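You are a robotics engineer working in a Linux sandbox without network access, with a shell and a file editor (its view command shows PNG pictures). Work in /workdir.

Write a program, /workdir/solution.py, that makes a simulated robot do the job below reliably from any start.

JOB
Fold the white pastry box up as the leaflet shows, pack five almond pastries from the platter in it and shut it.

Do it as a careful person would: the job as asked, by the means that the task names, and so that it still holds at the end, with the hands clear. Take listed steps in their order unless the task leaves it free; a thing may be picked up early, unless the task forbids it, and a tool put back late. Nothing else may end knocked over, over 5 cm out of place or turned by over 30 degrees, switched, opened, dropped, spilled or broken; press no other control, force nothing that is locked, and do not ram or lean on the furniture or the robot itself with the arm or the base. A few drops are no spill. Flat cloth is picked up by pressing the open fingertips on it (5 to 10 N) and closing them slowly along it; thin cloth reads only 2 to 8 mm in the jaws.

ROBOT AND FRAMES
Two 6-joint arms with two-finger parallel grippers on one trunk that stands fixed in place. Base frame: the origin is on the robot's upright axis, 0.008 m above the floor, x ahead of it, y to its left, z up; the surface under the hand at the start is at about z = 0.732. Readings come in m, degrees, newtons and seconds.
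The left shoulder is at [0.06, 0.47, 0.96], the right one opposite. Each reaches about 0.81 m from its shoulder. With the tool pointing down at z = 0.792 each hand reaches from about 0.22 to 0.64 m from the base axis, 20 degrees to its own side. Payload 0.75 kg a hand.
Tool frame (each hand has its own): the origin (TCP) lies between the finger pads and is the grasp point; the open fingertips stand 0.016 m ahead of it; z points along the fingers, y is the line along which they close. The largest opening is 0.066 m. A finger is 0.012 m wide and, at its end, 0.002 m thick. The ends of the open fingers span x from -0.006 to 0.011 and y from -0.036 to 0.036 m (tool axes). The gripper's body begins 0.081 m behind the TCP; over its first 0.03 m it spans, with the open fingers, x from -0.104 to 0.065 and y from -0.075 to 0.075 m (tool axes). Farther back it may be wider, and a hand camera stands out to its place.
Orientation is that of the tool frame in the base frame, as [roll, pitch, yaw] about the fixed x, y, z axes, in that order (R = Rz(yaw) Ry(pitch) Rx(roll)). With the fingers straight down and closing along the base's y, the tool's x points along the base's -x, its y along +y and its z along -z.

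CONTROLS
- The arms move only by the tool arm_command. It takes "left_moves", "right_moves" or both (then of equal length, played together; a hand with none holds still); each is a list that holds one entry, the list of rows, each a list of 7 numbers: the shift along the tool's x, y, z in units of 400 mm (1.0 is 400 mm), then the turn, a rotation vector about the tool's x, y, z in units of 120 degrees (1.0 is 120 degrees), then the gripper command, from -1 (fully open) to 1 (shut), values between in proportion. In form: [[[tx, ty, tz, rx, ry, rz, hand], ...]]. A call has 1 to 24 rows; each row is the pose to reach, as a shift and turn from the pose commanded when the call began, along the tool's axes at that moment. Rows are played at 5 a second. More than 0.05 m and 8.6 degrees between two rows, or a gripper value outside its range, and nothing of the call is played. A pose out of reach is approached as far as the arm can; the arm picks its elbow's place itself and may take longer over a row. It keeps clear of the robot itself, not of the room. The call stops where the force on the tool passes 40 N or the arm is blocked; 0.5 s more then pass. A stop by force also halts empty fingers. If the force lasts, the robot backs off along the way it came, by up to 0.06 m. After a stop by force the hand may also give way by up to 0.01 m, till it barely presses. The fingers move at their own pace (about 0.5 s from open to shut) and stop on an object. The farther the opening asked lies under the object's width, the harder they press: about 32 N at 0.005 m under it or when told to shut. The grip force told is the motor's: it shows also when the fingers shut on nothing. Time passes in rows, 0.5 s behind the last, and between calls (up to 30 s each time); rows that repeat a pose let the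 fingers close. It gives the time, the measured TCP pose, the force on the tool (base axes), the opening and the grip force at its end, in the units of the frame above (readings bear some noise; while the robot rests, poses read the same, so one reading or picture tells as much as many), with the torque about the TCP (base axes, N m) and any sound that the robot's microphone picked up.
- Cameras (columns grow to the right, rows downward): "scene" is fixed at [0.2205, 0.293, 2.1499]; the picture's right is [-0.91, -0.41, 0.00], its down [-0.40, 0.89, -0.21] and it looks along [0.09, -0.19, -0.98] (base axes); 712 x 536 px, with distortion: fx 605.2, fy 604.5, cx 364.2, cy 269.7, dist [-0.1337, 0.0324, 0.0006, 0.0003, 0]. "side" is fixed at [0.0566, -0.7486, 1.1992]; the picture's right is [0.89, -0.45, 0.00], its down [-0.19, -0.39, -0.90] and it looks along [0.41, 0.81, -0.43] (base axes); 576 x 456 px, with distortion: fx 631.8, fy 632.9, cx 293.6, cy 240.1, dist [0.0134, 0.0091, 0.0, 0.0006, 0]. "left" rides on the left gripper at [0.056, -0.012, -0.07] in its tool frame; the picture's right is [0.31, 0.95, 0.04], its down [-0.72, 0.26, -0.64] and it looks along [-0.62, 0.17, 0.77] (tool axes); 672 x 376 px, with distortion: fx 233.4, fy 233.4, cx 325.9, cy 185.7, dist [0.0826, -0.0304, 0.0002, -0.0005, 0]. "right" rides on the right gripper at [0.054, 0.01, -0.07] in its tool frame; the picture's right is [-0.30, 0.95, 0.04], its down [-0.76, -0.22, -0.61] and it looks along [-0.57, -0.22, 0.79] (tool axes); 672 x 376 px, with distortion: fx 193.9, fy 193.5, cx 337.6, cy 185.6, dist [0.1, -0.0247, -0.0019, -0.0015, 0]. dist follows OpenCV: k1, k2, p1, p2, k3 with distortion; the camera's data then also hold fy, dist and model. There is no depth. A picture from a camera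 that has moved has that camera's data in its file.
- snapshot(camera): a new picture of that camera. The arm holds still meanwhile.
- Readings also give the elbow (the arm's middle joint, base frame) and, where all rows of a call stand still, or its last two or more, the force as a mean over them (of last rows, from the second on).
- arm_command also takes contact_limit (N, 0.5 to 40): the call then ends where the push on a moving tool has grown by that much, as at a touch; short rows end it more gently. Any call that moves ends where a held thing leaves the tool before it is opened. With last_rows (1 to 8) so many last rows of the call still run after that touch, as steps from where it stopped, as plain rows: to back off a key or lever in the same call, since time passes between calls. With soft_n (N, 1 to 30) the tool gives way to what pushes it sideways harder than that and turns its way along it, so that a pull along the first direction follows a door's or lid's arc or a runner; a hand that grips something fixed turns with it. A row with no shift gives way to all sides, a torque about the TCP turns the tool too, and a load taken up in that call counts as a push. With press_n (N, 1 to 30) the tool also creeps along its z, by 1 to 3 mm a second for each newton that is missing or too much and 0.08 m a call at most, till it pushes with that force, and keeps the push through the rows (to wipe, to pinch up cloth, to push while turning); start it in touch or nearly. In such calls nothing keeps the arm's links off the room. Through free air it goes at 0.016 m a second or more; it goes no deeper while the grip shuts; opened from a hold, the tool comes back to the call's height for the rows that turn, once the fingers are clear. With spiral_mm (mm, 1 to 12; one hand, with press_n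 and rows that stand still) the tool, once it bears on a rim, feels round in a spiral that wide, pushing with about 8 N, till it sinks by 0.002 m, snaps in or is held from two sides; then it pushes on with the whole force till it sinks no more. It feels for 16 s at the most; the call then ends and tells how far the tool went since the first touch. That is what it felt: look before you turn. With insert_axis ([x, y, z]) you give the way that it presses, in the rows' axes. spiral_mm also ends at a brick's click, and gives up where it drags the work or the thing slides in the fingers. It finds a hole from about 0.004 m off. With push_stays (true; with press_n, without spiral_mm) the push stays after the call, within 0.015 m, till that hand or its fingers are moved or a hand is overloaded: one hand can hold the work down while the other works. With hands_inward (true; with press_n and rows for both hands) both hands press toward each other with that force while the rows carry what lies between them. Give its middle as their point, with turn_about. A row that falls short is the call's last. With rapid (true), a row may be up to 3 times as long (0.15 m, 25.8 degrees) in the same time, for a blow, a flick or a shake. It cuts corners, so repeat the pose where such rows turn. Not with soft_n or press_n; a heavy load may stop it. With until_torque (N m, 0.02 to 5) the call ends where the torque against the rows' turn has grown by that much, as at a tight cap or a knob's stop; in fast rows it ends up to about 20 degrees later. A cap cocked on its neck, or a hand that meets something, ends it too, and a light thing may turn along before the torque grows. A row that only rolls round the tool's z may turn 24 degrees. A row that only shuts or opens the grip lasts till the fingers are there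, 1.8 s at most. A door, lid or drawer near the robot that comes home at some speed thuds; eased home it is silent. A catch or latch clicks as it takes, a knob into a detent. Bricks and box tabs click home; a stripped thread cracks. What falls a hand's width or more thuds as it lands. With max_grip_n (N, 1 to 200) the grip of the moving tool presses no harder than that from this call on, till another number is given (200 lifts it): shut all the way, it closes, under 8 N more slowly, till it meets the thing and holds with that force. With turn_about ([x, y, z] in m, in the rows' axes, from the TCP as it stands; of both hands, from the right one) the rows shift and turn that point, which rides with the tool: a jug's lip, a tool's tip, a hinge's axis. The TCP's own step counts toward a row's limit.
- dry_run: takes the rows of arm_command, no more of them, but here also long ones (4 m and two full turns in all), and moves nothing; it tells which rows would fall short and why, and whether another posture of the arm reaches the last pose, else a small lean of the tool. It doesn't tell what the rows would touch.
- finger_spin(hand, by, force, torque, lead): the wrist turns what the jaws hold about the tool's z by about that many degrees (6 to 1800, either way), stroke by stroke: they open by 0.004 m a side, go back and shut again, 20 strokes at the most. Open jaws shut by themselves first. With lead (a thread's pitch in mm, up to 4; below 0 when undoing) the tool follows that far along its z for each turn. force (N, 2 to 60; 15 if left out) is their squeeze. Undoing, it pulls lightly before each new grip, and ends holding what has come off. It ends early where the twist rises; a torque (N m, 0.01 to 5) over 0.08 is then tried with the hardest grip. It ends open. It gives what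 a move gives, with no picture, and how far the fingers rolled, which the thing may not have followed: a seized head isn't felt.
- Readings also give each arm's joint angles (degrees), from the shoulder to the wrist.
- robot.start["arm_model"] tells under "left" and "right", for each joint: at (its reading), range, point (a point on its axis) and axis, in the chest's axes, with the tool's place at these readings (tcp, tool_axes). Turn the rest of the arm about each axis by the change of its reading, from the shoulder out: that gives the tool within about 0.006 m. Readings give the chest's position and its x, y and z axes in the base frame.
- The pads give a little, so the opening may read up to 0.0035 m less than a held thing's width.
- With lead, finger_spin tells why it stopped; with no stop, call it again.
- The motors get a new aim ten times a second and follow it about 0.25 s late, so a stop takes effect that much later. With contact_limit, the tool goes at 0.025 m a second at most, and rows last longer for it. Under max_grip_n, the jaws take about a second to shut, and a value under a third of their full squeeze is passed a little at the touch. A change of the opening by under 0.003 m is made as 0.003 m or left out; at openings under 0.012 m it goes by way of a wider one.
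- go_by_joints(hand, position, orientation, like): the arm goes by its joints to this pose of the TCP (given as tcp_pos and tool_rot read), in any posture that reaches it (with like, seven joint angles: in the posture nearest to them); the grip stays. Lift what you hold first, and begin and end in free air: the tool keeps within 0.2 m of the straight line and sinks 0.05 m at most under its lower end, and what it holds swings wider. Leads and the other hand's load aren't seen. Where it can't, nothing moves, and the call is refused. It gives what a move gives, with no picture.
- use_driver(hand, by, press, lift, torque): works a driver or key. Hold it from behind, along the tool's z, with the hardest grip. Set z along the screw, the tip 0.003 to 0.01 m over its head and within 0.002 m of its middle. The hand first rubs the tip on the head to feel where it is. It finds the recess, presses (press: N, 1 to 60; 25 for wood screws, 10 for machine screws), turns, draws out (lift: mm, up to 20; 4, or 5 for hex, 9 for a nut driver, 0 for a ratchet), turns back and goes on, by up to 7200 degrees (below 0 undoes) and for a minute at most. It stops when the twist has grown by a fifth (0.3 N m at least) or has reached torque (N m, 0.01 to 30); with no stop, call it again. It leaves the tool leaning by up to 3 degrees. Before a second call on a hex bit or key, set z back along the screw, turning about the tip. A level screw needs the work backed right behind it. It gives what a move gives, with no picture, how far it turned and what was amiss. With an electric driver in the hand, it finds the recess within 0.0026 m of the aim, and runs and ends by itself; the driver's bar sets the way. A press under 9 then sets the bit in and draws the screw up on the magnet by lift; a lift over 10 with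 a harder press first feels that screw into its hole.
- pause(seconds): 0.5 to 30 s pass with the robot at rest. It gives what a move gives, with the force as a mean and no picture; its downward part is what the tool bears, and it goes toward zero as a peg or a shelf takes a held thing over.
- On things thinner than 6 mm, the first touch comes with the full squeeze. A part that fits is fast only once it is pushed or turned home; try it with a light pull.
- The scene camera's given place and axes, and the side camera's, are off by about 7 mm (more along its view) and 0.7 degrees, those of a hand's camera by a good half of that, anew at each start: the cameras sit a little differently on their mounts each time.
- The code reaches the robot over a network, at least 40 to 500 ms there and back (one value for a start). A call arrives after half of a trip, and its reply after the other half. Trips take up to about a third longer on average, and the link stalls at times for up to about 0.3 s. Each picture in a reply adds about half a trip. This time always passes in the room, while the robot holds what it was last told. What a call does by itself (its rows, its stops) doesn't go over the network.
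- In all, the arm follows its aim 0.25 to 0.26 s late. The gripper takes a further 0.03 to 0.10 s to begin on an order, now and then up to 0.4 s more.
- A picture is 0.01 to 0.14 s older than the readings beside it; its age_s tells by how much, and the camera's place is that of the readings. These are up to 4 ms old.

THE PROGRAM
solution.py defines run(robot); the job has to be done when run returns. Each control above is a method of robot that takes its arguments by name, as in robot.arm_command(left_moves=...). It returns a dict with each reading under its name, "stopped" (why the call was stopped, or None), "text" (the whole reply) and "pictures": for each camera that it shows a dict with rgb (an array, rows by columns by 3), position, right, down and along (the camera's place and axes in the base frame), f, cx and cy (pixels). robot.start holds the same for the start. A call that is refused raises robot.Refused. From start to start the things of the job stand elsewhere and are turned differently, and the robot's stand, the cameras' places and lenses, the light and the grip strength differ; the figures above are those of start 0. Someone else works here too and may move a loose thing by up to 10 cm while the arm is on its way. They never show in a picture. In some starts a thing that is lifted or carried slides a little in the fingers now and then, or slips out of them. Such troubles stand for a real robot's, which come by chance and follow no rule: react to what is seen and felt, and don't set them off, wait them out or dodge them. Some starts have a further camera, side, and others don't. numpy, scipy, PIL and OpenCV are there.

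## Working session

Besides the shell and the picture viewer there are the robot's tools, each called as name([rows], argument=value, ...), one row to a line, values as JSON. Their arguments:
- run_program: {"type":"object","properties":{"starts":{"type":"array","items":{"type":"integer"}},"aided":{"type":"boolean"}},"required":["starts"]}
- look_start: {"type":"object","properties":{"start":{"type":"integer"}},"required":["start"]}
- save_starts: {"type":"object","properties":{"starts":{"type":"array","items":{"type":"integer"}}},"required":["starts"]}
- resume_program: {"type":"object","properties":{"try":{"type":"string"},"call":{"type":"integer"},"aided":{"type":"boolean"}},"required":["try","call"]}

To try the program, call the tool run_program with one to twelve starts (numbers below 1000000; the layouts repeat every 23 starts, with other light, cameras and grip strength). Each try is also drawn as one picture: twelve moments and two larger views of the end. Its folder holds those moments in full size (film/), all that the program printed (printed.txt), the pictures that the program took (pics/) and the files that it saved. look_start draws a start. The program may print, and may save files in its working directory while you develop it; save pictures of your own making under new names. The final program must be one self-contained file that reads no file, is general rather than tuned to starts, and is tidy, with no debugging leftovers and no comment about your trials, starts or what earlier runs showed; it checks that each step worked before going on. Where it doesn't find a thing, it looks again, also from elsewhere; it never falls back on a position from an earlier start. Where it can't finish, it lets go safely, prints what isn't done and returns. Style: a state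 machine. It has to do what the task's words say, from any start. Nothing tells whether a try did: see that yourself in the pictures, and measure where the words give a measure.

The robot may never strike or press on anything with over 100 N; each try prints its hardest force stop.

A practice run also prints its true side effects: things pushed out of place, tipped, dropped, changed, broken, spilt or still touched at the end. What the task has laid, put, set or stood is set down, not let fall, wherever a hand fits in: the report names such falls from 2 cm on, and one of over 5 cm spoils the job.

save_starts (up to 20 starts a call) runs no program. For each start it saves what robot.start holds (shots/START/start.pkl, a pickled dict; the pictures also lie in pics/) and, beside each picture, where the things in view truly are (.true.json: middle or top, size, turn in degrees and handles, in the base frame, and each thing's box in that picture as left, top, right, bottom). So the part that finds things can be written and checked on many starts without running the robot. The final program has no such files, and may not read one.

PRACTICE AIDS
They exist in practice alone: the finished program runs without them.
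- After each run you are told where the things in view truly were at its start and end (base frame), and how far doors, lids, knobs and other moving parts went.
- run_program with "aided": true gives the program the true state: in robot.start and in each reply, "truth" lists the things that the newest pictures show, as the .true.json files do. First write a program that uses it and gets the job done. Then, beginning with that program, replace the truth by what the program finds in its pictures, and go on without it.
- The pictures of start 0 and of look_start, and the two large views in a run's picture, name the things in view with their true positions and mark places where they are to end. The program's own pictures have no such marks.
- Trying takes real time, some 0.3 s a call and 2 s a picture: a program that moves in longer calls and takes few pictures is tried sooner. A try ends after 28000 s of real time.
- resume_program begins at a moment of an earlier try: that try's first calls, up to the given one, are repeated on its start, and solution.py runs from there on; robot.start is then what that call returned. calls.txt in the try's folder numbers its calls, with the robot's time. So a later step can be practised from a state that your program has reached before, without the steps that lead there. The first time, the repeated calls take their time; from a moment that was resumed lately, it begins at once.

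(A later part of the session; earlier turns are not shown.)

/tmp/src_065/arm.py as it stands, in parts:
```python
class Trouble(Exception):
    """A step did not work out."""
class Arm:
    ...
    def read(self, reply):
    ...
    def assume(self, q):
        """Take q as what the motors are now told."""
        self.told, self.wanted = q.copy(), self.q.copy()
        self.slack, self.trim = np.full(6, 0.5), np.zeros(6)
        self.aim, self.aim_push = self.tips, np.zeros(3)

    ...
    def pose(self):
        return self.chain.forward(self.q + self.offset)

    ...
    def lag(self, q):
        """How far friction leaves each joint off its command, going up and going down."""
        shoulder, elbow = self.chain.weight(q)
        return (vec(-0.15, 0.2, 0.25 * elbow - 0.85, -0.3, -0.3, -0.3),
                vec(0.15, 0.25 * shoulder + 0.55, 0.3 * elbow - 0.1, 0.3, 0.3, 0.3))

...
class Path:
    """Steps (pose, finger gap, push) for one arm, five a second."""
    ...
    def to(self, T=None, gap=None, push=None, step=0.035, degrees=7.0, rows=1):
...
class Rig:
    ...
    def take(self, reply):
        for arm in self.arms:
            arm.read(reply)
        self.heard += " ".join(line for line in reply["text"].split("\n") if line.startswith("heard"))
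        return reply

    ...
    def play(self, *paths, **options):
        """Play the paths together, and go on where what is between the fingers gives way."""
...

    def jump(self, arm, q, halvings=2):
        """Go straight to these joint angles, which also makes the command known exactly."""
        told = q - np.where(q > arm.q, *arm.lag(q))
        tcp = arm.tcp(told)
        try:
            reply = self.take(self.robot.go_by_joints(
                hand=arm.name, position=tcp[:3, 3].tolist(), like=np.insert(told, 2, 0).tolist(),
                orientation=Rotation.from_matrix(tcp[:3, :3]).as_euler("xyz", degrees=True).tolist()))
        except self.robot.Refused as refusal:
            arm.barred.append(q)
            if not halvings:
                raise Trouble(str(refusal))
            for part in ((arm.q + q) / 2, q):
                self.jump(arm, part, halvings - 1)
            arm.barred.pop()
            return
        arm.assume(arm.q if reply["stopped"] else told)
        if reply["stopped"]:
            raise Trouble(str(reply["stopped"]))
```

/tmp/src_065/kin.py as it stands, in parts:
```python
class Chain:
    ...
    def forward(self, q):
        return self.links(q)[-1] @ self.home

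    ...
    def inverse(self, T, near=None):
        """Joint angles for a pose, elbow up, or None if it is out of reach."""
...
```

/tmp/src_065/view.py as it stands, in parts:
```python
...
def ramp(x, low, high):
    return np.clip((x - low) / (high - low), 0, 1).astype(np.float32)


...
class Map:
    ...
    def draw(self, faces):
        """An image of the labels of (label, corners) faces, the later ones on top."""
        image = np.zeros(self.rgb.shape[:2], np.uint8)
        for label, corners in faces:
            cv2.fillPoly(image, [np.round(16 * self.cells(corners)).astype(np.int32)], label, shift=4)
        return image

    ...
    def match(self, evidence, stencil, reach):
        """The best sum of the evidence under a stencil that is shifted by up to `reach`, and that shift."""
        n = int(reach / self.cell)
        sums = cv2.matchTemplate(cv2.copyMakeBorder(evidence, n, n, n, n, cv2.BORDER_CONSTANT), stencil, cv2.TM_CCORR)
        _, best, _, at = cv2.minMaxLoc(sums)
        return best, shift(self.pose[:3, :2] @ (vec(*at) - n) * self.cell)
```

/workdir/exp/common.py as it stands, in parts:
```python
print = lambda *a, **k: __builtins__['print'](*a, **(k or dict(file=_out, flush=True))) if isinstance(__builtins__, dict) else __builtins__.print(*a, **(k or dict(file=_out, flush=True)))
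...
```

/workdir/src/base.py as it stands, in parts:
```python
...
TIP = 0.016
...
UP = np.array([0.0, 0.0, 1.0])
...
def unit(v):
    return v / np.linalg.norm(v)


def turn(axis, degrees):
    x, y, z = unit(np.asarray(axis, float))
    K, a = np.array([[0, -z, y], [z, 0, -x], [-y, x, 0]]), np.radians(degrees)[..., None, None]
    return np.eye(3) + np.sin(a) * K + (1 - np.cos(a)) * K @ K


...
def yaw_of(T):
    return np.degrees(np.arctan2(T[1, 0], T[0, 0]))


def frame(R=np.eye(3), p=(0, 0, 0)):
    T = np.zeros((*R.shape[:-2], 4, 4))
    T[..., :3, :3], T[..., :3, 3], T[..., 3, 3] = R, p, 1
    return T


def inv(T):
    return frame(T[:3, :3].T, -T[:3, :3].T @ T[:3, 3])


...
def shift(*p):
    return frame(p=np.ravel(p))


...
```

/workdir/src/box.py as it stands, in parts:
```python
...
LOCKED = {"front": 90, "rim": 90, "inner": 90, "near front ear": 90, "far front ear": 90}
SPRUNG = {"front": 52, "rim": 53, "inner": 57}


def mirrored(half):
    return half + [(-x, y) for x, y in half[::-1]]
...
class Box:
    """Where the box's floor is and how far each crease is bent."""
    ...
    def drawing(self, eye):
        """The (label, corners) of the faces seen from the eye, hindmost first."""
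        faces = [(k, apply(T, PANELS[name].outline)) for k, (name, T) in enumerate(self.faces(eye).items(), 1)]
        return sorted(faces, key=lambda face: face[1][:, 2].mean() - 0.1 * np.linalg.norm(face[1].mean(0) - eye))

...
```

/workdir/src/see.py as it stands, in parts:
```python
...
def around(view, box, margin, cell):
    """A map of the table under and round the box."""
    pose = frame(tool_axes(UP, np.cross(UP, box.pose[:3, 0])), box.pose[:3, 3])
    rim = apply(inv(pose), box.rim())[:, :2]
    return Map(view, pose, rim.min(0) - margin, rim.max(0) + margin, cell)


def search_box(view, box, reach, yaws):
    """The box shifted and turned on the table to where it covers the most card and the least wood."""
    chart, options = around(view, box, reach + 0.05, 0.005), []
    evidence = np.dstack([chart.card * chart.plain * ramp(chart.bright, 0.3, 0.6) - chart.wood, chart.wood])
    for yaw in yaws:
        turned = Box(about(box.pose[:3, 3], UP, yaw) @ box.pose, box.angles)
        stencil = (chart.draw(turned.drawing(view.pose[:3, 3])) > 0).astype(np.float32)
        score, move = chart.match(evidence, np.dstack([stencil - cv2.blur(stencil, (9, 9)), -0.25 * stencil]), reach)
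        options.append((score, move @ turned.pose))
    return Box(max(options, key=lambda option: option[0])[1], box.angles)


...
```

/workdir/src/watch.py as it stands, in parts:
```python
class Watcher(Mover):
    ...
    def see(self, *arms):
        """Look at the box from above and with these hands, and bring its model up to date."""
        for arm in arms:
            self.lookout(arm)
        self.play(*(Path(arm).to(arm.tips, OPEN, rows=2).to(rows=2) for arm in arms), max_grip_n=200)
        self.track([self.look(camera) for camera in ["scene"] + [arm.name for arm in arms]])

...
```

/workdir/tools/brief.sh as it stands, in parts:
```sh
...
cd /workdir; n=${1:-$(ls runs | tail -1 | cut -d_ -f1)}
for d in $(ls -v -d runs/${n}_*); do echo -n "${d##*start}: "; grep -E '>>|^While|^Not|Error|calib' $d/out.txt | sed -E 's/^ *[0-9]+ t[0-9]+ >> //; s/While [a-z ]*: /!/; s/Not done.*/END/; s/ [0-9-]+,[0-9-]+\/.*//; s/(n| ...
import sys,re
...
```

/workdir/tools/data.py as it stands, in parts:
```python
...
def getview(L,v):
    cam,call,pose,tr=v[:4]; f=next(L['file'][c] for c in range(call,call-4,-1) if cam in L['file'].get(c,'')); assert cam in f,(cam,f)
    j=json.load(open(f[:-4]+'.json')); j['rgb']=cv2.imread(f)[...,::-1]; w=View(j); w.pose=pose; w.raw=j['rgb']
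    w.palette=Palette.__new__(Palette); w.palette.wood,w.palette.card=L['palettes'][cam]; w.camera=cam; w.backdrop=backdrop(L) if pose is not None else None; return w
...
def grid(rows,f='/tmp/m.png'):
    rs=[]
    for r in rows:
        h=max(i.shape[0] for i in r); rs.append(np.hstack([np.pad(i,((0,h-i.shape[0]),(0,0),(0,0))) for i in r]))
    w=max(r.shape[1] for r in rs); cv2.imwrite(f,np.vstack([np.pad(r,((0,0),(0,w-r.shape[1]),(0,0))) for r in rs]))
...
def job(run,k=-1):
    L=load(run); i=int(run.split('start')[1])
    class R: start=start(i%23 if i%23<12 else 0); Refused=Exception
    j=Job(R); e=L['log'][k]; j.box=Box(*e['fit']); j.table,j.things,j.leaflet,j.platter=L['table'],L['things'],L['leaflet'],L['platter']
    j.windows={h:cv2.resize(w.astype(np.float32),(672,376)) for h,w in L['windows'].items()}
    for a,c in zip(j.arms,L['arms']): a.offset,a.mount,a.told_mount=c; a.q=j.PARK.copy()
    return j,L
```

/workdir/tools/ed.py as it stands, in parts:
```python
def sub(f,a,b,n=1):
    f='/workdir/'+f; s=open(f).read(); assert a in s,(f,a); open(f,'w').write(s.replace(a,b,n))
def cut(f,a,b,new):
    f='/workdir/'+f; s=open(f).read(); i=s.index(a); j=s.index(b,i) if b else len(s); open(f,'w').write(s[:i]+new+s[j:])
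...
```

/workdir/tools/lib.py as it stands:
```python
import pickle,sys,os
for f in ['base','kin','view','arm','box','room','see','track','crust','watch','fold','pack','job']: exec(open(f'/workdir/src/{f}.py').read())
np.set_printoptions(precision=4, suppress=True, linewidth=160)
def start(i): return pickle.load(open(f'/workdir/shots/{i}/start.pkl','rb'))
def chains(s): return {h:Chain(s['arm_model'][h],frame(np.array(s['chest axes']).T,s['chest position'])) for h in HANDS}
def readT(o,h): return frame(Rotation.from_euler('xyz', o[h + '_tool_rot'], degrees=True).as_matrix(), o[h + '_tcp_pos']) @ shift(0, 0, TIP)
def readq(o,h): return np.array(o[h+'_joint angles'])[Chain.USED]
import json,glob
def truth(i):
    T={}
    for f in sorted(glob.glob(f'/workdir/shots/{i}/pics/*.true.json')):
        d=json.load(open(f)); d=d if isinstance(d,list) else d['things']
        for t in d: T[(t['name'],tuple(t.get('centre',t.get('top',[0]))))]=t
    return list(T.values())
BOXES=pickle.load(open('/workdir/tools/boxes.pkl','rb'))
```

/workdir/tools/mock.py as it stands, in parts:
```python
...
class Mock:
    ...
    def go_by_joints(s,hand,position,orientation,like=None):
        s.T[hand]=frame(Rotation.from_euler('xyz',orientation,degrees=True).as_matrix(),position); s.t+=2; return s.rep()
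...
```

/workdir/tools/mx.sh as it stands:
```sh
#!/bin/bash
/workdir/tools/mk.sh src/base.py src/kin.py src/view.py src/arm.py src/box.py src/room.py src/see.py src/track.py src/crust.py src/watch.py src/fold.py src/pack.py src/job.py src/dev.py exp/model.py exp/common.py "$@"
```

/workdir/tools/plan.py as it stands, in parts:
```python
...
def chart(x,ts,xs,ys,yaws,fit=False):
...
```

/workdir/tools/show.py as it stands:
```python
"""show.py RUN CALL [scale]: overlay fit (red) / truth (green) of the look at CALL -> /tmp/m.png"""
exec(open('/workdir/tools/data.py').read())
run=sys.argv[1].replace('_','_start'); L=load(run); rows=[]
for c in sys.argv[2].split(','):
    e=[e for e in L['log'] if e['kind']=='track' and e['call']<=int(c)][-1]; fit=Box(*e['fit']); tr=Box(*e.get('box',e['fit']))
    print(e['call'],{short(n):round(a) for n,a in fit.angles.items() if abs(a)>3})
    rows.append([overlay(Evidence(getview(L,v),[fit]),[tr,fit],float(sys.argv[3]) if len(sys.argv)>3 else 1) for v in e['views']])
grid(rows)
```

```bash
cd /workdir; cat src/track.py; cat > /tmp/a.py <<'E'
exec(open('/workdir/tools/data.py').read())
j,L=job('066_start2',-3)
a=j.left
def dev(q0,q1):
    P=(a.chain.forward(np.linspace(q0,q1,30))@shift(0,0,-TIP))[:,:3,3]; w=unit(P[-1]-P[0]); return np.linalg.norm(np.cross(P-P[0],w),axis=1).max().round(3), (P[[0,-1],2].min()-P[:,2].min()).round(3)
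for e in L['log']:
    if e['kind']=='track' and e['call']>480:
        v=[v for v in e['views'] if v[0]=='left'][0]; q=a.chain.inverse(v[2]@inv(a.mount))-a.offset
        print(e['call'],q.round(),dev(q,j.PARK))
e=L['log'][-3]; print(e['call']); v=e['views'][0] if e['views'] else L['log'][-4]['views'][0]
view=getview(L,('scene',639,v[2],None))
b=search_box(view,j.box,0.3,range(-60,61,4)); print(b.pose[:3,3],yaw_of(b.pose))
E
OMP_NUM_THREADS=1 python3 /tmp/a.py
```

```text
class Model:
    """The blank's corners and marks along its cut edges, each with the number of its panel."""

    def __init__(self):
        panels = list(PANELS.values())
        self.low, self.high = (np.array([f(panel.outline, 0)[:2] for panel in panels])[:, None] for f in (np.min, np.max))
        self.corners = np.vstack([panel.outline for panel in panels])
        self.corner_panels = np.repeat(range(len(panels)), [len(panel.outline) for panel in panels])
        self.splits = np.flatnonzero(np.diff(self.corner_panels)) + 1
        numbers = np.repeat(range(len(panels)), [len(panel.marks) for panel in panels])
        flat = np.vstack([apply(panel.flat, panel.marks + 0.0005 * np.cross(panel.ways, UP)) for panel in panels])
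        cut = ~self.crossings(Box(np.eye(4)).frames(), vec(0, 0, 1), flat)[0].any(0)
        self.mark_panels, self.marks = numbers[cut], np.vstack([panel.marks for panel in panels])[cut]
        self.ways = np.vstack([panel.ways for panel in panels])[cut]

    def crossings(self, frames, eye, points):
        """For each panel and point: whether the line of sight crosses the panel, and at what part of the way."""
        start, rays = (eye - frames[:, None, :3, 3]) @ frames[:, :3, :3], (points - eye) @ frames[:, :3, :3]
        part = -start[..., 2:] / (rays[..., 2:] + 1e-12)
        at = start[..., :2] + part * rays[..., :2]
        within = (at > self.low) & (at < self.high)
        return within[..., 0] & within[..., 1], part[..., 0]


MODEL_MARKS = Model()


class Evidence:
    """What one picture shows of the box: card against the wooden table, and brown cut edges against card."""

    CELL = 0.0014

    def __init__(self, view, boxes):
        self.eye, box, rim = view.pose[:3, 3], boxes[0], np.vstack([box.rim() for box in boxes])
        toward = unit(self.eye - rim.mean(0))
        pose = frame(tool_axes(toward, box.pose[:3, 1] + 0.1 * box.pose[:3, 0]), rim.mean(0))
        P, eye = apply(inv(pose), rim), apply(inv(pose), self.eye)
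        reach = np.clip(P[:, :2] * eye[2] / np.maximum(eye[2] - P[:, 2:], 0.02), -0.33, 0.33)
        chart = self.chart = Map(view, pose, reach.min(0) - 0.07, reach.max(0) + 0.07, self.CELL)
        self.region = chart.card * chart.plain - chart.wood
        contents = [(1, apply(box.pose @ shift(0, 0, z), 0.88 * PANELS["floor"].outline)) for box in boxes for z in (0, 0.012)]
        self.region[(chart.draw(contents) > 0) & (self.region < 0)] = 0
        self.pixel = np.linalg.norm(eye) / view.focal[0] / self.CELL
        self.image = np.dstack([chart.white, chart.card])

    def cover(self, frames):
        """The mask of the panels in these frames."""
        model, R, p = MODEL_MARKS, frames[:, :3, :3], frames[:, :3, 3]
        faces = p + HALF * R[:, :, 2] * np.sign(((self.eye - p) * R[:, :, 2]).sum(1))[:, None]
        corners = np.einsum("nij,nj->ni", R[model.corner_panels], model.corners) + faces[model.corner_panels]
        mask = np.zeros(self.region.shape, np.uint8)
        for face in np.split(np.round(16 * self.chart.cells(corners)).astype(np.int32), model.splits):
            cv2.fillPoly(mask, [face], 1, shift=4)
        return mask

    def misfit(self, box):
        """The wood seen within the box's outline and the card seen outside it, as a share of the card within."""
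        mask = self.cover(box.frames()) > 0
        return ((self.region[mask] < -0.5).sum() + (self.region[~mask] > 0.5).sum() + 300) / ((self.region[mask] > 0.5).sum() + 1)

    def score(self, frames):
        """How well the panels in these frames explain the picture, in square millimetres."""
        model, chart, mask = MODEL_MARKS, self.chart, self.cover(frames)
        R, p = frames[:, :3, :3], frames[:, :3, 3]
        area = cv2.mean(self.region, mask)[0] * cv2.countNonZero(mask) * (1000 * self.CELL) ** 2
        R = R[model.mark_panels]
        marks, ways = np.einsum("nij,nj->ni", R, model.marks) + p[model.mark_panels], np.einsum("nij,nj->ni", R, model.ways)
        rays = self.eye - marks
        facing = (np.cross(ways, R[:, :, 2]) * rays).sum(1) / np.linalg.norm(rays, axis=1)
        marks, ways, facing = marks[facing > 0.2], ways[facing > 0.2], facing[facing > 0.2]
        crossed, part = model.crossings(frames, self.eye, marks)
        cells = chart.cells(marks)
        across = (chart.cells(marks + 0.004 * ways) - cells)[:, ::-1] * (1, -1)
        length = np.linalg.norm(across, axis=1)
        across *= (0.9 + 1.6 * self.pixel) / (length[:, None] + 1e-9)
        before, on, behind = sample(self.image, np.stack([cells - across, cells, cells + across]))
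        sides = np.minimum(before, behind)
        dip = ramp(1 - on[:, 0] / np.maximum(sides[:, 0], 0.1), 0.02, 0.22)
        weight = sides[:, 1] * ramp(facing, 0.2, 0.6) * ~(crossed & (part < 0.999) & (part > 0)).any(0) * np.minimum(length, 3)
        return area + 8 * weight @ (dip - 0.3)


class Tracker:
    """Seeks the box that best explains the evidence. A state x holds the change of its pose, then its angles."""

    NAMES = list(PANELS)[1:]
    LEAST = [-55 if name.endswith(" ear") else -2 for name in NAMES]

    def __init__(self, evidence, box):
        self.evidence, self.pose, self.expected = evidence, box.pose, self.state(box.angles)
        axes = np.eye(len(self.expected))
        self.moves = list(axes[:6] if box.tipped else axes[2:5]) + [axes[2] + axes[3]]
        self.bends = list(axes[6:]) + [self.state(way) for way in (
            dict(front=1, rim=-0.7, inner=-0.7), dict(front=-0.25, rim=2, inner=-1.8), dict(back=1, lid=-1.25))]

    def state(self, angles):
        return np.r_[np.zeros(6), [angles.get(name, 0) for name in self.NAMES]]

    def box(self, x):
        move = shift(FOOT) @ motion(x[:6] * (0.3, 0.3, 0.3, 1, 1, 1)) @ inv(shift(FOOT))
        box = Box(self.pose @ move, dict(zip(self.NAMES, x[6:])))
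        return box.bent(LOCKED) if box.locked else box

    def score(self, x):
        """The evidence, less the doubt in what is unexpected. The front wall stands upright only when it is locked."""
        box = (x[6:] >= self.LEAST).all() and x[6:].max() < 125 and self.box(x)
        if not box or box.angles["front"] > 72 and not box.locked:
            return -np.inf
        doubt = 60 * np.log1p(((x - self.expected)[6:] / 6) ** 2).sum() + 3 * (x[[1, 5]] ** 2).sum()
        frames = box.frames()
        return sum(view.score(frames) for view in self.evidence) - doubt

    def scan(self, best, ways, steps):
        for way in ways:
            options = best[1] + np.outer(steps, way)
            best = max([best, *zip(map(self.score, options), options)], key=lambda option: option[0])
        return best

    def climb(self, best, steps):
        for step in steps:
            start = best[1]
            best = self.scan(best, self.moves + self.bends, (-step, step))
            best = self.scan(best, [best[1] - start], (0.5, 1, 2, 4))
        return best

    def solve(self, starts):
        """The best box, sought from each of these."""
        options = []
        for box in starts:
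            x = self.state(box.angles)
            x[:6] = amounts(inv(self.pose @ shift(FOOT)) @ box.pose @ shift(FOOT)) / (0.3, 0.3, 0.3, 1, 1, 1)
            best = self.scan((self.score(x), x), self.moves, np.arange(-9, 10, 1.5))
            options.append(self.climb(self.scan(best, self.bends, np.arange(-24, 25, 3)), (3, 2, 1.5)))
        best = max(options, key=lambda option: option[0])
        for _ in range(3):
            before = self.climb(best, (2, 1))
            best = self.scan(before, self.bends, np.arange(-140, 141, 3.5))
            if best[0] < before[0] + 100:
                break
        return self.box(self.climb(best, (1.5, 1, 0.7, 0.4))[1])
488 [ 92.  -2. 118. -29.  74.  36.] (np.float64(0.201), np.float64(0.0))
511 [ 91.  11. 101. -25.  84.  45.] (np.float64(0.228), np.float64(0.0))
534 [ 91.  12. 101. -24.  84.  45.] (np.float64(0.228), np.float64(0.0))
557 [107.  27. 102. -54.  94. -67.] (np.float64(0.237), np.float64(0.0))
582 [ 93.  39.  56. -23. 102.  43.] (np.float64(0.308), np.float64(0.0))
605 [ 94.  22.  85. -27.  86.  36.] (np.float64(0.27), np.float64(0.0))
614 [104.  54.  50. -57. 109. -88.] (np.float64(0.334), np.float64(0.0))
623 [105.  49.  60. -57. 105. -83.] (np.float64(0.321), np.float64(0.0))
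632 [ 92.  32.  67. -22. 101.  49.] (np.float64(0.284), np.float64(0.0))
645 [157.  20. 119. -33. 108. -46.] (np.float64(0.294), np.float64(0.0))
654 [156.   1. 115.   0.  96.  97.] (np.float64(0.368), np.float64(0.0))
635
[0.067  0.1485 0.7399] 8.89317057053121
```

```bash
cd /workdir; cat >> /tmp/a.py <<'E'
box=j.box; chart=around(view,box,.35,.005)
evidence = np.dstack([chart.card * chart.plain * ramp(chart.bright, 0.3, 0.6) - chart.wood, chart.wood])
tb=Box(frame(turn(UP,2),(.294,-.173,.741)),box.angles|dict(back=40))
out=[]
for bb in (b,tb,Box(tb.pose,box.angles)):
    st=(chart.draw(bb.drawing(view.pose[:3,3]))>0).astype(np.float32); print(((st-cv2.blur(st,(9,9)))*evidence[...,0]).sum(), (-.25*st*evidence[...,1]).sum())
    out.append(np.dstack([127+120*evidence[...,0]]*2+[st*255]).astype(np.uint8)[::-1])
grid([[cv2.resize(i,None,fx=1.7,fy=1.7) for i in [np.clip(chart.rgb,0,255).astype(np.uint8)[::-1,:,::-1]]+out[:2]]])
E
OMP_NUM_THREADS=1 python3 /tmp/a.py | tail -3
```

```text
18.403519 -3.380328
246.07678 -189.75722
163.79922 -260.31464
```

View /tmp/m.png

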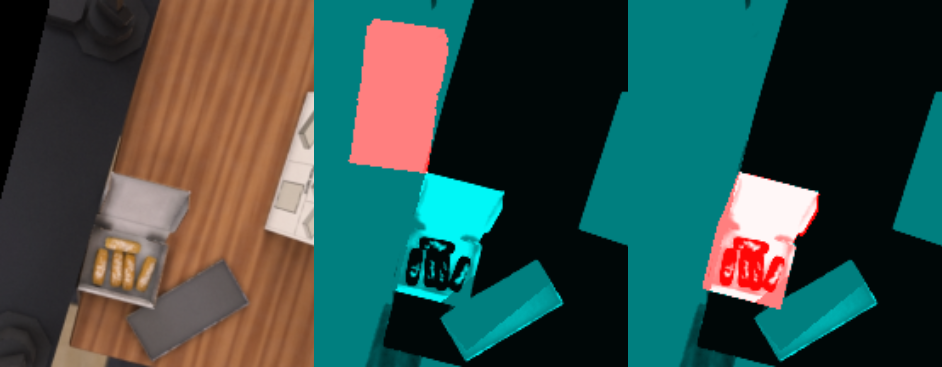

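```bash
cd /workdir; sed -n '278,318p' src/fold.py; cat tools/ed.py; for k in 23 24; do grep -B9 -A3 "^While locking" runs/066_start$k/out.txt | cut -c1-170; echo; done
```

```text
                path.to(*self.rolling(*stage), np.interp(stage[0], (60, 85), (0, 4)) * inward)
        self.play(path); self.note('stood', arm)
        latched = self.roll_over(totals[-1]) and self.latch()
        free = shift(-0.003 * inward) @ self.on_front(0, arm.tips[2, 3] - self.table + 0.004, OPEN)
        self.play(Path(arm).to(push=-2 * UP).to(free, OPEN, push=0, rows=7).to()); self.note('released', arm)
        self.withdraw(arm, by=0.08)
        self.withdraw(self.left, by=0.08)
        angles.update(LOCKED if latched else SPRUNG)

    def roll_over(self, total):
        """Press and then squeeze the inner wall round, step by step as it gives way, with the front wall held upright."""
        arm, H, force, backing, stalls = self.right, self.box.crease("front"), 9, 5, 0
        while total < 244 and stalls < 4:
            F, gap = self.rolling(np.interp(total, (172, 184, 216, 236), (86, 90, 87.5, 88.5)), total + 8)
            squeeze = force * max(0, sin(total - 180)) / 1500
            push = -backing * H[:3, 1] - force * max(0.3, cos(total - 180)) * UP
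            relief = 0.7 if np.linalg.norm(self.left.force) > 27 else 1
            self.play(Path(arm).to(F, max(0, gap - squeeze), push, rows=3).to(), Path(self.left).to(push=relief * self.left.aim_push))
            inner, outer = apply(inv(H) @ arm.tips, [(0, -arm.gap / 2, 0), (0, arm.gap / 2, 0)])
            y, z = inner[1:] - (-0.006, 0.0495)
            now = np.degrees(np.arctan2(z, y)) % 360 + 2 if np.hypot(y, z) < 0.048 or z > -0.02 else 180 + np.degrees(np.arccos(min(1, -y / 0.048)))
            behind = outer[1] - apply(inv(H) @ F, (0, gap / 2, 0))[1]
            self.note(f'{force} {backing:.0f} N {now:.0f}', arm, self.left)
            stalls += force == 24
            force = min(24, force + 3) if now < total + 4 else max(9, force - 5)
            total, backing = max(now, total + 1), np.clip(backing + 900 * behind, 0, 16)
        return total >= 244

    def latch(self):
        """Squeeze the double wall and rock the fingers, which works the tabs over the floor and into their slots."""
        arm, outward = self.right, -self.box.pose[:3, 1]
        for height in (0.011, 0.011, 0.006, 0.006, 0.006):
            if height < 0.01 and arm.gap > 0.0098 and arm.tips[2, 3] > self.box.pose[2, 3] + 0.008:
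                self.play(Path(arm).to(self.on_front(4, height, 0.028), 0.028, push=-8 * UP, rows=4).to(rows=3)); self.note('low', arm)
            path = Path(arm).to(self.on_front(10, height), 0, -2 * UP, rows=4).to()
            self.play(path.to(self.on_front(-5, height), push=7 * outward, rows=6).to(rows=2)); self.note('squeezed', arm)
            self.play(Path(arm).to(self.on_front(10, height - 0.002), push=-18 * UP, rows=7).to(rows=4)); self.note('home', arm)
            if "click" in self.heard:
                break
        return "click" in self.heard or arm.gap < 0.0102

def sub(f,a,b,n=1):
    f='/workdir/'+f; s=open(f).read(); assert a in s,(f,a); open(f,'w').write(s.replace(a,b,n))
def cut(f,a,b,new):
    f='/workdir/'+f; s=open(f).read(); i=s.index(a); j=s.index(b,i) if b else len(s); open(f,'w').write(s[:i]+new+s[j:])
def add(f,new): open('/workdir/'+f,'a').write(new)
430 9 5 N 181 r-7,-73,40 e-7,0,-8 F-6,-12,4 g50/1 l-2,47,3 e-2,2,2 F-4,1,18 g40/0  fw=87 iw=5 rfe=89 rs=89 wt=90
431 9 5 N 199 r-7,-70,34 e-7,0,-8 F-7,-16,6 g48/1 l-2,47,3 e-2,2,2 F-4,2,18 g40/0  fw=90 iw=10 rfe=92 wt=98
432 9 5 N 217 r-7,-73,28 e-7,-1,-7 F-10,-26,7 g43/4 l-2,47,3 e-2,2,1 F-3,3,17 g40/0  iw=26 rs=91
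433 9 5 N 223 r-5,-75,27 e-5,1,2 F-5,-9,15 g36/10 l-1,48,3 e-1,3,2 F-5,5,18 g40/0 B357,118,733 13/0 iw=33
434 9 4 N 232 r-2,-78,23 e-2,0,1 F-2,-5,12 g32/7 l-1,48,3 e-1,3,2 F-4,3,19 g40/0  iw=44
435 9 3 N 243 r0,-81,20 e0,-1,2 F-2,-5,7 g25/5 l-1,48,3 e-1,3,2 F-3,5,20 g40/0 B358,118,733 13/0 iw=56 rfe=90
436 9 2 N 246 r1,-82,20 e1,1,6 F6,14,4 g22/24 l0,48,3 e0,3,2 F-4,5,20 g40/1 B358,118,733 14/0 iw=60
437 squeezed r1,-87,21 e1,1,10 F0,10,2 g11/33  iw=104 wt=70
   ! 438 stopped in row 9 (right hand): the force on the tool passed its limit at 40 N (the readings are from after the stop); the commanded pose is now the measured one
While locking the inner wall: stopped in row 9 (right hand): the force on the tool passed its limit at 40 N (the readings are from after the stop); the commanded pose is 
   ! 439 heard: click, click
450 see m0.009 d0,1,-1 rim+10 inner-9 B357,118,733 14/0 iw=99 wt=80
450 t1086 >> seat_front

328 12 7 N 219 r1,-74,29 e1,2,3 F9,9,12 g36/5 l-1,48,2 e-1,3,1 F-6,8,18 g39/0  iw=31
329 15 5 N 230 r1,-77,25 e1,0,1 F-3,-7,8 g31/5 l-1,48,2 e-1,3,1 F-8,7,19 g39/0  iw=43
330 10 3 N 236 r1,-79,23 e1,0,5 F10,11,9 g27/7 l-1,48,2 e-1,3,1 F-6,7,18 g39/0 B366,79,751 -21/0 iw=50
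331 9 1 N 244 r1,-81,20 e1,0,5 F10,13,8 g23/7 l-1,48,2 e-1,3,1 F-6,8,19 g40/0  iw=58
332 9 0 N 245 r1,-81,20 e1,2,7 F5,6,5 g22/23 l-1,48,2 e-1,3,1 F-7,8,19 g40/0  iw=60
333 squeezed r1,-84,23 e1,5,11 F11,19,4 g17/26 B365,79,751 -21/0 iw=69 wt=92
334 home r1,-84,21 e1,5,13 F-11,-17,25 g20/30 B365,78,751 -21/0 iw=76 wt=85
335 squeezed r1,-87,21 e1,1,9 F9,14,6 g9/22  iw=109 wt=71
   ! 336 heard: click, click stopped in row 10 (right hand): the force on the tool passed its limit at 40 N (the readings are from after the stop); the commanded pose is 
While locking the inner wall: stopped in row 10 (right hand): the force on the tool passed its limit at 40 N (the readings are from after the stop); the commanded pose is
346 see m0.007 d0,1,0 rim+10 inner-8 B367,78,751 -21/0 iw=98 wt=80
346 t810 >> seat_front
350 top l0,-85,52 e0,1,-1 F-2,3,12 g60/0  iw=96 wt=83
```

```bash
cd /workdir; grep -B4 -A3 -E "^While (lock|rais|shut|fold)" runs/066_start3/out.txt | cut -c1-170
```

```text
367 9 5 N 182 r-7,-73,39 e-7,0,-9 F-8,-13,4 g52/1 l-1,47,2 e-1,2,1 F-3,2,16 g39/0  fw=89 iw=5 rfe=94 rs=89 wt=89
368 9 6 N 202 r-7,-71,32 e-7,-1,-9 F-8,-20,6 g49/2 l-1,47,2 e-1,2,1 F-3,3,16 g39/0  fw=90 iw=11 rfe=92 rs=91 wt=97
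369 9 7 N 220 r-6,-74,26 e-6,-2,-7 F-11,-32,7 g43/5 l-1,47,2 e-1,2,1 F-3,4,17 g39/0 B361,119,737 16/0 iw=28
   ! 370 stopped in row 2 (left hand): the force on the tool passed its limit at 40 N (the readings are from after the stop); the commanded pose is now the measured one
While locking the inner wall: stopped in row 2 (left hand): the force on the tool passed its limit at 40 N (the readings are from after the stop); the commanded pose is n
382 see m0.008 d0,-1,1 ffe-5 rim-16 inner+19 B363,120,737 17/0 fw=52 iw=15 lfe=89 rfe=88 wt=60
382 t931 >> lock_front
382 t931 >> drag 361,72/10 near side
--
476 tipped r-4,-91,9 e1,-9,-2 F11,8,0 g9/23  
476 t1176 >> fold_aloft near wing
479 shut l-117,243,4 e-1,1,-1 F-3,3,-5 g6/8 r-5,-90,9 e0,-9,-2 F10,6,0 g9/24 B356,82,784 15/31 llw=27
480 top l-99,241,4 e-1,0,-1 F0,-4,2 g2/28 r-7,-88,8 e-2,-7,-3 F7,7,0 g9/23 B350,82,783 18/31 llw=143
While folding the wings and the flap: there is no room to fold the lid
490 see m0.013 d0,-1,1 B357,84,737 14/0 llw=82
490 t1247 >> take_front 387,84/-5
493 pinch r0,-90,2 e0,-2,-5 F4,8,9 g8/20 B357,83,737 14/0 
--
578 lifted l108,191,79 e2,2,1 F14,-5,-3 g2/28 B366,76,737 7/0 l=1 rlw=92
586 see m0.014 d-1,0,1 B366,77,737 7/0 bw=22 l=-1
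586 t1513 >> stand_lid
   ! 593 stopped in row 9 (left hand): the force on the tool passed its limit at 42 N (the readings are from after the stop); the commanded pose is now the measured one
While raising the lid: stopped in row 9 (left hand): the force on the tool passed its limit at 42 N (the readings are from after the stop); the commanded pose is now the 
605 see m0.014 d0,0,1 B367,77,737 7/0 
605 t1558 >> stand_lid
614 up l1,40,189 e1,1,0 F-9,8,0 g40/0 B367,78,737 7/0 bw=90 l=21
--
801 towed l-105,-37,31 e-1,0,-1 F-4,4,5 g2/28 B362,75,737 3/0 
810 see m0.020 d-1,0,1 lid+5  
810 t2073 >> shut_lid
819 half l-44,39,87 e1,1,1 F-5,8,7 g40/0 r-46,-98,35 e-1,0,-2 F-6,-8,6 g40/0 B362,74,737 3/0 bw=90 l=54
While shutting the box: it found no way there; nothing moved
834 see m0.382 d-2,1,-11 flap-7 lid+24 B360,75,737 4/0 bw=64 l=34 lf=54
While shutting the box: the box doesn't look as it should
843 see m0.070 d-1,1,26 ns+8 front-33 flap-6 rim-43 inner-26 B359,94,737 3/0 bw=28 l=25 lf=43
843 t2154 >> shut_lid
843 t2154 >> drag 359,99/9 near side
```

```bash
cd /workdir; sed -n '819,843p' runs/066_start3/calls.txt | cut -c1-100 | tr '\n' ';'; python3 tools/show.py 066_3 834,843 0.9
```

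```text
819 2104.1 s arm_command;820 2105.6 s arm_command;821 2107.0 s go_by_joints;822 2109.6 s go_by_joints;823 2111.6 s go_by_joints;824 2113.6 s arm_command;825 2116.2 s arm_command;826 2117.8 s arm_command;827 2120.5 s arm_command;828 2122.2 s go_by_joints;829 2125.7 s go_by_joints;830 2128.7 s go_by_joints;831 2130.4 s arm_command;832 2130.8 s snapshot;833 2131.4 s snapshot;834 2131.9 s snapshot;835 2141.0 s go_by_joints;836 2144.5 s go_by_joints;837 2144.9 s snapshot;838 2148.8 s go_by_joints;839 2152.8 s go_by_joints;840 2154.5 s arm_command;841 2154.9 s snapshot;842 2155.5 s snapshot;843 2156.1 s snapshot;834 {'front': 90, 'rim': 90, 'inner': 90, 'back': 90, 'lid': 58, 'flap': 48, 'ns': 90, 'nfe': 90, 'nbe': 91, 'nw': 93, 'fs': 91, 'ffe': 90, 'fbe': 86, 'fw': 94}
843 {'front': 57, 'rim': 48, 'inner': 62, 'back': 34, 'lid': 26, 'flap': 37, 'ns': 98, 'nfe': 89, 'nbe': 90, 'nw': 90, 'fs': 95, 'ffe': 90, 'fbe': 86, 'fw': 98}
```

View /tmp/m.png

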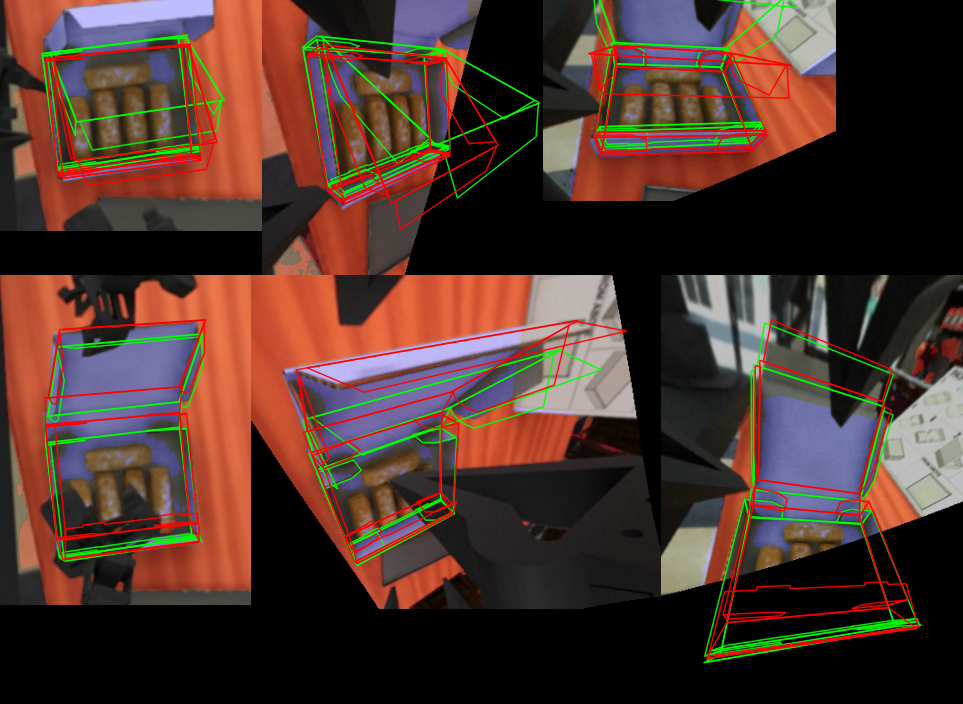

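```bash
cd /workdir; grep -hE "^While" runs/06[3-6]_start*/out.txt | cut -c1-110 | sed 's/row [0-9]*/row/; s/at [0-9]* N.*//' | sort | uniq -c | sort -rn; cat src/dev.py | head -60
```

```text
     67 While packing the pastries: no further pastry is in sight and in reach
     24 While packing the pastries: the pastry is not where it was
     20 While packing the pastries: the pastry is not between the fingers
     12 While packing the pastries: the box has been moved
     11 While folding the ears in: the far back ear is not between the fingers
      9 While shutting the box: the box doesn't look as it should
      9 While locking the inner wall: stopped in row (left hand): the force on the tool passed its limit 
      3 While raising the front wall: stopped in row (left hand): the force on the tool passed its limit 
      3 While packing the pastries: the box doesn't look as it should
      3 While folding the wings and the flap: the left hand has no room
      2 While shutting the box: stopped (left hand): the force on the tool passed its limit 
      2 While locking the inner wall: stopped in row (right hand): the force on the tool passed its limit 
      1 While shutting the box: it found no way there; nothing moved
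      1 While raising the lid: stopped in row (left hand): the force on the tool passed its limit 
      1 While locking the inner wall: an arm fell short of its aim
      1 While folding the wings and the flap: there is no room to fold the lid


import pickle, json, time, traceback
np.set_printoptions(precision=4, suppress=True, linewidth=160)
_out = open('out.txt', 'w')
def P(*a): print(*a, file=_out, flush=True)
def I(x): return ','.join(str(int(round(v))) for v in x)
def mm(x): return (np.asarray(x) * 1000).round(1)

class Spy:
    def __init__(s, robot):
        s.r = robot; s.start = robot.start; s.Refused = robot.Refused; s.n = 0; s.T = {}; s.all = []; s.upd(robot.start)
    def upd(s, o):
        s.o = {**s.__dict__.get("o", {}), **o}; s.now = {}; s.all = o.get('truth') or []
        for t in s.all:
            if 'box' in t['name']: s.T[t['name'][17:]] = t; s.now[t['name'][17:]] = t
        for k, t in list(s.now.items()):
            side = k.split(' ')[0] + ' side'
            if k.endswith('ear') and side not in s.now and '' in s.T:
                a = np.array(t['axis']); a = a * np.sign(a[2] + 1e-9); y = s.T['']['yaw']
                if a[2] > .1: s.T[side] = dict(now=float(np.degrees(np.arctan2(a[2], (a[0] * cos(y) + a[1] * sin(y)) * (1 if 'right' in k else -1)))))
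    def __getattr__(s, name):
        def f(**kw):
            o = getattr(s.r, name)(**kw); s.n += 1; s.upd(o)
            extra = [l for l in o['text'].split('\n') if l and not l.startswith(('stops so', 'time_s', 'left_', 'right_', 'chest', 'left joints', 'right joints'))]
            if extra and name != 'snapshot': P('   !', s.n, *extra)
            return o
        return f
    def box(s):
        t = s.T['']; yaw = t['yaw']
        if 'left side' in s.now and 'right side' in s.now:
            d = np.array(s.now['right side']['pivot']) - s.now['left side']['pivot']; yaw = np.degrees(np.arctan2(d[1], d[0]))
        return frame(turn(UP, yaw), t['centre'])
    def angles(s):
        last = s.__dict__.setdefault('last', {}); new = {k: t['now'] for k, t in sorted(s.T.items()) if abs(t.get('now', 0) - last.get(k, 0)) > 1.4}; last.update(new)
        return ' '.join(f"{''.join(w[0] for w in k.split())}={a:.0f}" for k, a in new.items())
    def say(s, tag, B, *arms):
        b = s.T.get(''); bs = f"B{I(s.box()[:3,3]*1000)} {b['yaw']:.0f}/{b['tilt']}" if b else ''
        P(f'{s.n:3d} {tag}', *[f"{a.name[0]}{I((inv(B)@a.tips)[:3,3]*1000)} e{I(B[:3,:3].T@(a.tips[:3,3]-a.aim[:3,3])*1000)} F{I(a.force)} g{a.gap*1000:.0f}/{a.grip:.0f}" for a in arms],
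          bs * (bs != s.__dict__.get('bs')), s.angles()); s.bs = bs

def D6(x): return frame(Rotation.from_rotvec(x[:3], degrees=True).as_matrix(), np.array(x[3:]) / 1000)

NAMES = {'front wall': 'front', 'wall top': 'rim', 'inner wall': 'inner', 'back wall': 'back', 'lid': 'lid', 'lid flap': 'flap'}
for _a, _b in (('left', 'near'), ('right', 'far')):
    for _c, _d in (('side', 'side'), ('front ear', 'front ear'), ('back ear', 'back ear'), ('lid wing', 'wing')): NAMES[f'{_a} {_c}'] = f'{_b} {_d}'
def true_box(s, z=None):
    box = Box(s.box(), {NAMES[k]: t['now'] for k, t in s.T.items() if k in NAMES})
    A = [(apply(inv(box.pose), box.crease(NAMES[k])[:3, 3]), t['pivot']) for k, t in s.now.items() if k in NAMES] + [(np.zeros(3), s.T['']['centre'])]
    if len(A) > 3:
        a, b = (np.array([complex(*x[i][:2]) for x in A]) for i in (0, 1))
        r = ((b - b.mean()) * (a - a.mean()).conj()).sum(); r /= abs(r); c = b.mean() - r * a.mean()
        box.pose = frame(turn(UP, np.degrees(np.angle(r))), (c.real, c.imag, box.pose[2, 3]))
    if z and s.T['']['centre'][2] > z + .006:
        a, b = (np.array([x[i] for x in A]) for i in (0, 1)); R = Rotation.align_vectors(b - b.mean(0), a - a.mean(0))[0].as_matrix()
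        box.pose = frame(R, b.mean(0) - R @ a.mean(0))
    elif z: box.pose[2, 3] = z
    return box
```

```bash
cd /workdir; cp -r src /tmp/src_066; cat > /tmp/e.py <<'E'
exec(open('/workdir/tools/ed.py').read())
cut('src/arm.py','    def jump(self','', '''    def jump(self, arm, q):
        """Go straight to these joint angles, which also makes the command known exactly.

        The robot would take a way of its own if the tool strayed far from a straight line, so wide swings go in parts.
        """
        way = arm.tcp(np.linspace(arm.q, q, 20))[:, :3, 3]
        stray = np.linalg.norm(np.cross(way - way[0], unit(way[-1] - way[0] + 1e-6)), axis=1).max()
        if stray > 0.16 or way[:, 2].min() < way[[0, -1], 2].min() - 0.04:
            for part in ((arm.q + q) / 2, q):
                self.jump(arm, part)
            return
        told = q - np.where(q > arm.q, *arm.lag(q))
        tcp = arm.tcp(told)
        try:
            reply = self.take(self.robot.go_by_joints(
                hand=arm.name, position=tcp[:3, 3].tolist(), like=np.insert(told, 2, 0).tolist(),
                orientation=Rotation.from_matrix(tcp[:3, :3]).as_euler("xyz", degrees=True).tolist()))
        except self.robot.Refused:
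            return self.glide(arm, q)
        arm.assume(arm.q if reply["stopped"] else told)
        if reply["stopped"]:
            raise Trouble(str(reply["stopped"]))

    def glide(self, arm, q):
        """Go straight to these joint angles by rows; they stay barred if that fails."""
        arm.barred.append(q)
        path = Path(arm)
        for posture in np.linspace(arm.q, q, int(np.abs(q - arm.q).max() / 5) + 2):
            path.to(arm.chain.forward(posture + arm.offset) @ inv(arm.grasp), push=0)
        self.play(path)
        arm.barred.pop()
''')
sub('src/see.py','''        stencil = (chart.draw(turned.drawing(view.pose[:3, 3])) > 0).astype(np.float32)
        score, move = chart.match(evidence, np.dstack([stencil - cv2.blur(stencil, (9, 9)), -0.25 * stencil]), reach)
''','''        labels = chart.draw(turned.drawing(view.pose[:3, 3]))
        whole, walls = (labels > 0).astype(np.float32), (labels > 1).astype(np.float32)
        score, move = chart.match(evidence, np.dstack([whole - cv2.blur(whole, (9, 9)), -0.25 * walls]), reach)
''')
sub('src/box.py','SPRUNG = {"front": 52, "rim": 53, "inner": 57}\n','SPRUNG = {"front": 52, "rim": 53, "inner": 57}\nSHUT = {"back": 90, "lid": 90, "flap": 88}\nAJAR = {"back": 62, "lid": 38, "flap": 55}\n')
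E
python3 /tmp/e.py; grep -n "pastries\|slot\|hover\| at \|grip\|While" runs/066_start11/out.txt | cut -c1-200 | head -40
```

```text
148:548 pastries 1 66,-269(0,1/0) 113,-212(3,0/-1) 255,-91(-2,0/0) 160,-176(-1,0/1) 217,-148(-1,0/-1)
149:552 slot 0 right gap 0.051 tilt [-33. -33.]  
151:552 hover 1 66,-269(0,1/0) 113,-212(3,0/-1) 255,-99(-8,5/-4) 160,-176(-1,0/1) 217,-148(-1,0/-1)
152:555 at r255,-98,20 e0,0,3 F-16,-13,5 g51/0  
153:556 grip r259,-97,21 e4,2,8 F-6,-4,7 g0/21  
154:While packing the pastries: the pastry is not between the fingers
156:567 pastries 1 66,-268(1,1/0) 113,-212(3,0/-1) 262,-85(1,4/0) 157,-174(2,0/1) 217,-146(-2,-1/-1)
157:571 slot 0 right gap 0.046 tilt [-40. -40.]  
159:571 hover 1 66,-268(1,1/0) 113,-212(3,0/-1) 260,-83(4,4/0) 157,-174(2,0/1) 217,-146(-2,-1/-1)
160:574 at r260,-84,19 e1,0,2 F-14,-11,6 g47/0  
162:576 grip r265,-81,21 e5,2,8 F-9,-6,2 g0/7  
163:While packing the pastries: the pastry is not between the fingers
165:587 pastries 1 70,-264(1,1/0) 117,-210(2,1/-1) 271,-78(2,4/1) 162,-171(2,1/1) 222,-143(-2,-1/-1)
166:591 slot 0 right gap 0.051 tilt [-26. -26.]  
168:591 hover 1 70,-264(1,1/0) 117,-210(2,1/-1) 271,-78(2,4/1) 162,-171(2,1/1) 223,-146(0,-2/-1)
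169:594 at r224,-146,16 e1,0,-1 F-14,-12,4 g51/0  
170:595 grip r226,-143,16 e2,3,3 F-2,-2,4 g26/4  
174:610 pastries 1 68,-264(1,1/0) 116,-209(3,1/-1) 270,-79(2,4/1) 161,-171(2,1/1) -2,60(-2,-1/-0)
175:614 slot 1 right gap 0.051 tilt [0. 0.]  
177:614 hover 1 68,-264(1,1/0) 116,-209(3,1/-1) 270,-79(2,4/1) 159,-169(5,1/1) -2,60(-2,-1/-0)
178:617 at r161,-167,6 e2,2,0 F-16,-15,3 g51/0  
179:618 grip r160,-167,4 e2,2,-2 F-16,-15,4 g28/4  
183:634 pastries 1 67,-265(1,1/-1) 115,-210(2,1/0) 270,-80(2,4/1) 63,-13(0,-2/2) -2,60(-2,-1/-0)
184:638 slot 2 right gap 0.051 tilt [0. 0.]  
186:638 hover 1 67,-265(1,1/-1) 116,-211(1,0/0) 270,-80(2,4/1) 63,-13(0,-2/2) -2,60(-2,-1/-0)
187:641 at r116,-211,6 e0,0,0 F-2,-1,4 g51/0  
188:642 grip r116,-211,6 e0,0,0 F-3,-1,4 g29/4  
192:657 pastries 1 67,-266(0,1/0) 19,-17(1,1/0) 270,-80(2,4/1) 63,-13(0,-2/1) -2,60(-2,-1/-0)
193:661 slot 3 right gap 0.051 tilt [0. 0.]  
195:661 hover 1 68,-265(0,0/0) 19,-17(1,1/0) 270,-80(2,4/1) 63,-13(0,-2/1) -2,60(-2,-1/-0)
196:664 at r66,-267,4 e-3,-2,-2 F-7,-3,4 g51/0  
197:665 grip r67,-266,4 e-2,-1,-2 F-8,-4,3 g28/4  
201:682 pastries 1 -24,-22(0,1/1) 19,-18(0,1/0) 270,-80(2,4/1) 62,-14(0,-2/1) -3,60(-2,-1/-0)
202:While packing the pastries: no further pastry is in sight and in reach
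204:691 pastries 1 -24,-23(0,1/1) 19,-19(0,1/0) 270,-80(2,4/1) 63,-14(0,-2/1) -2,58(-2,-2/-0)
205:While packing the pastries: no further pastry is in sight and in reach
207:700 pastries 1 -24,-23(0,1/1) 19,-18(0,1/0) 270,-79(2,4/1) 63,-14(0,-2/1) -2,60(-2,-1/-0)
208:While packing the pastries: no further pastry is in sight and in reach
210:709 pastries 1 -24,-23(0,1/1) 19,-18(0,1/0) 270,-80(2,4/1) 63,-14(0,-2/1) -2,58(-2,-2/-0)
211:While packing the pastries: no further pastry is in sight and in reach
```

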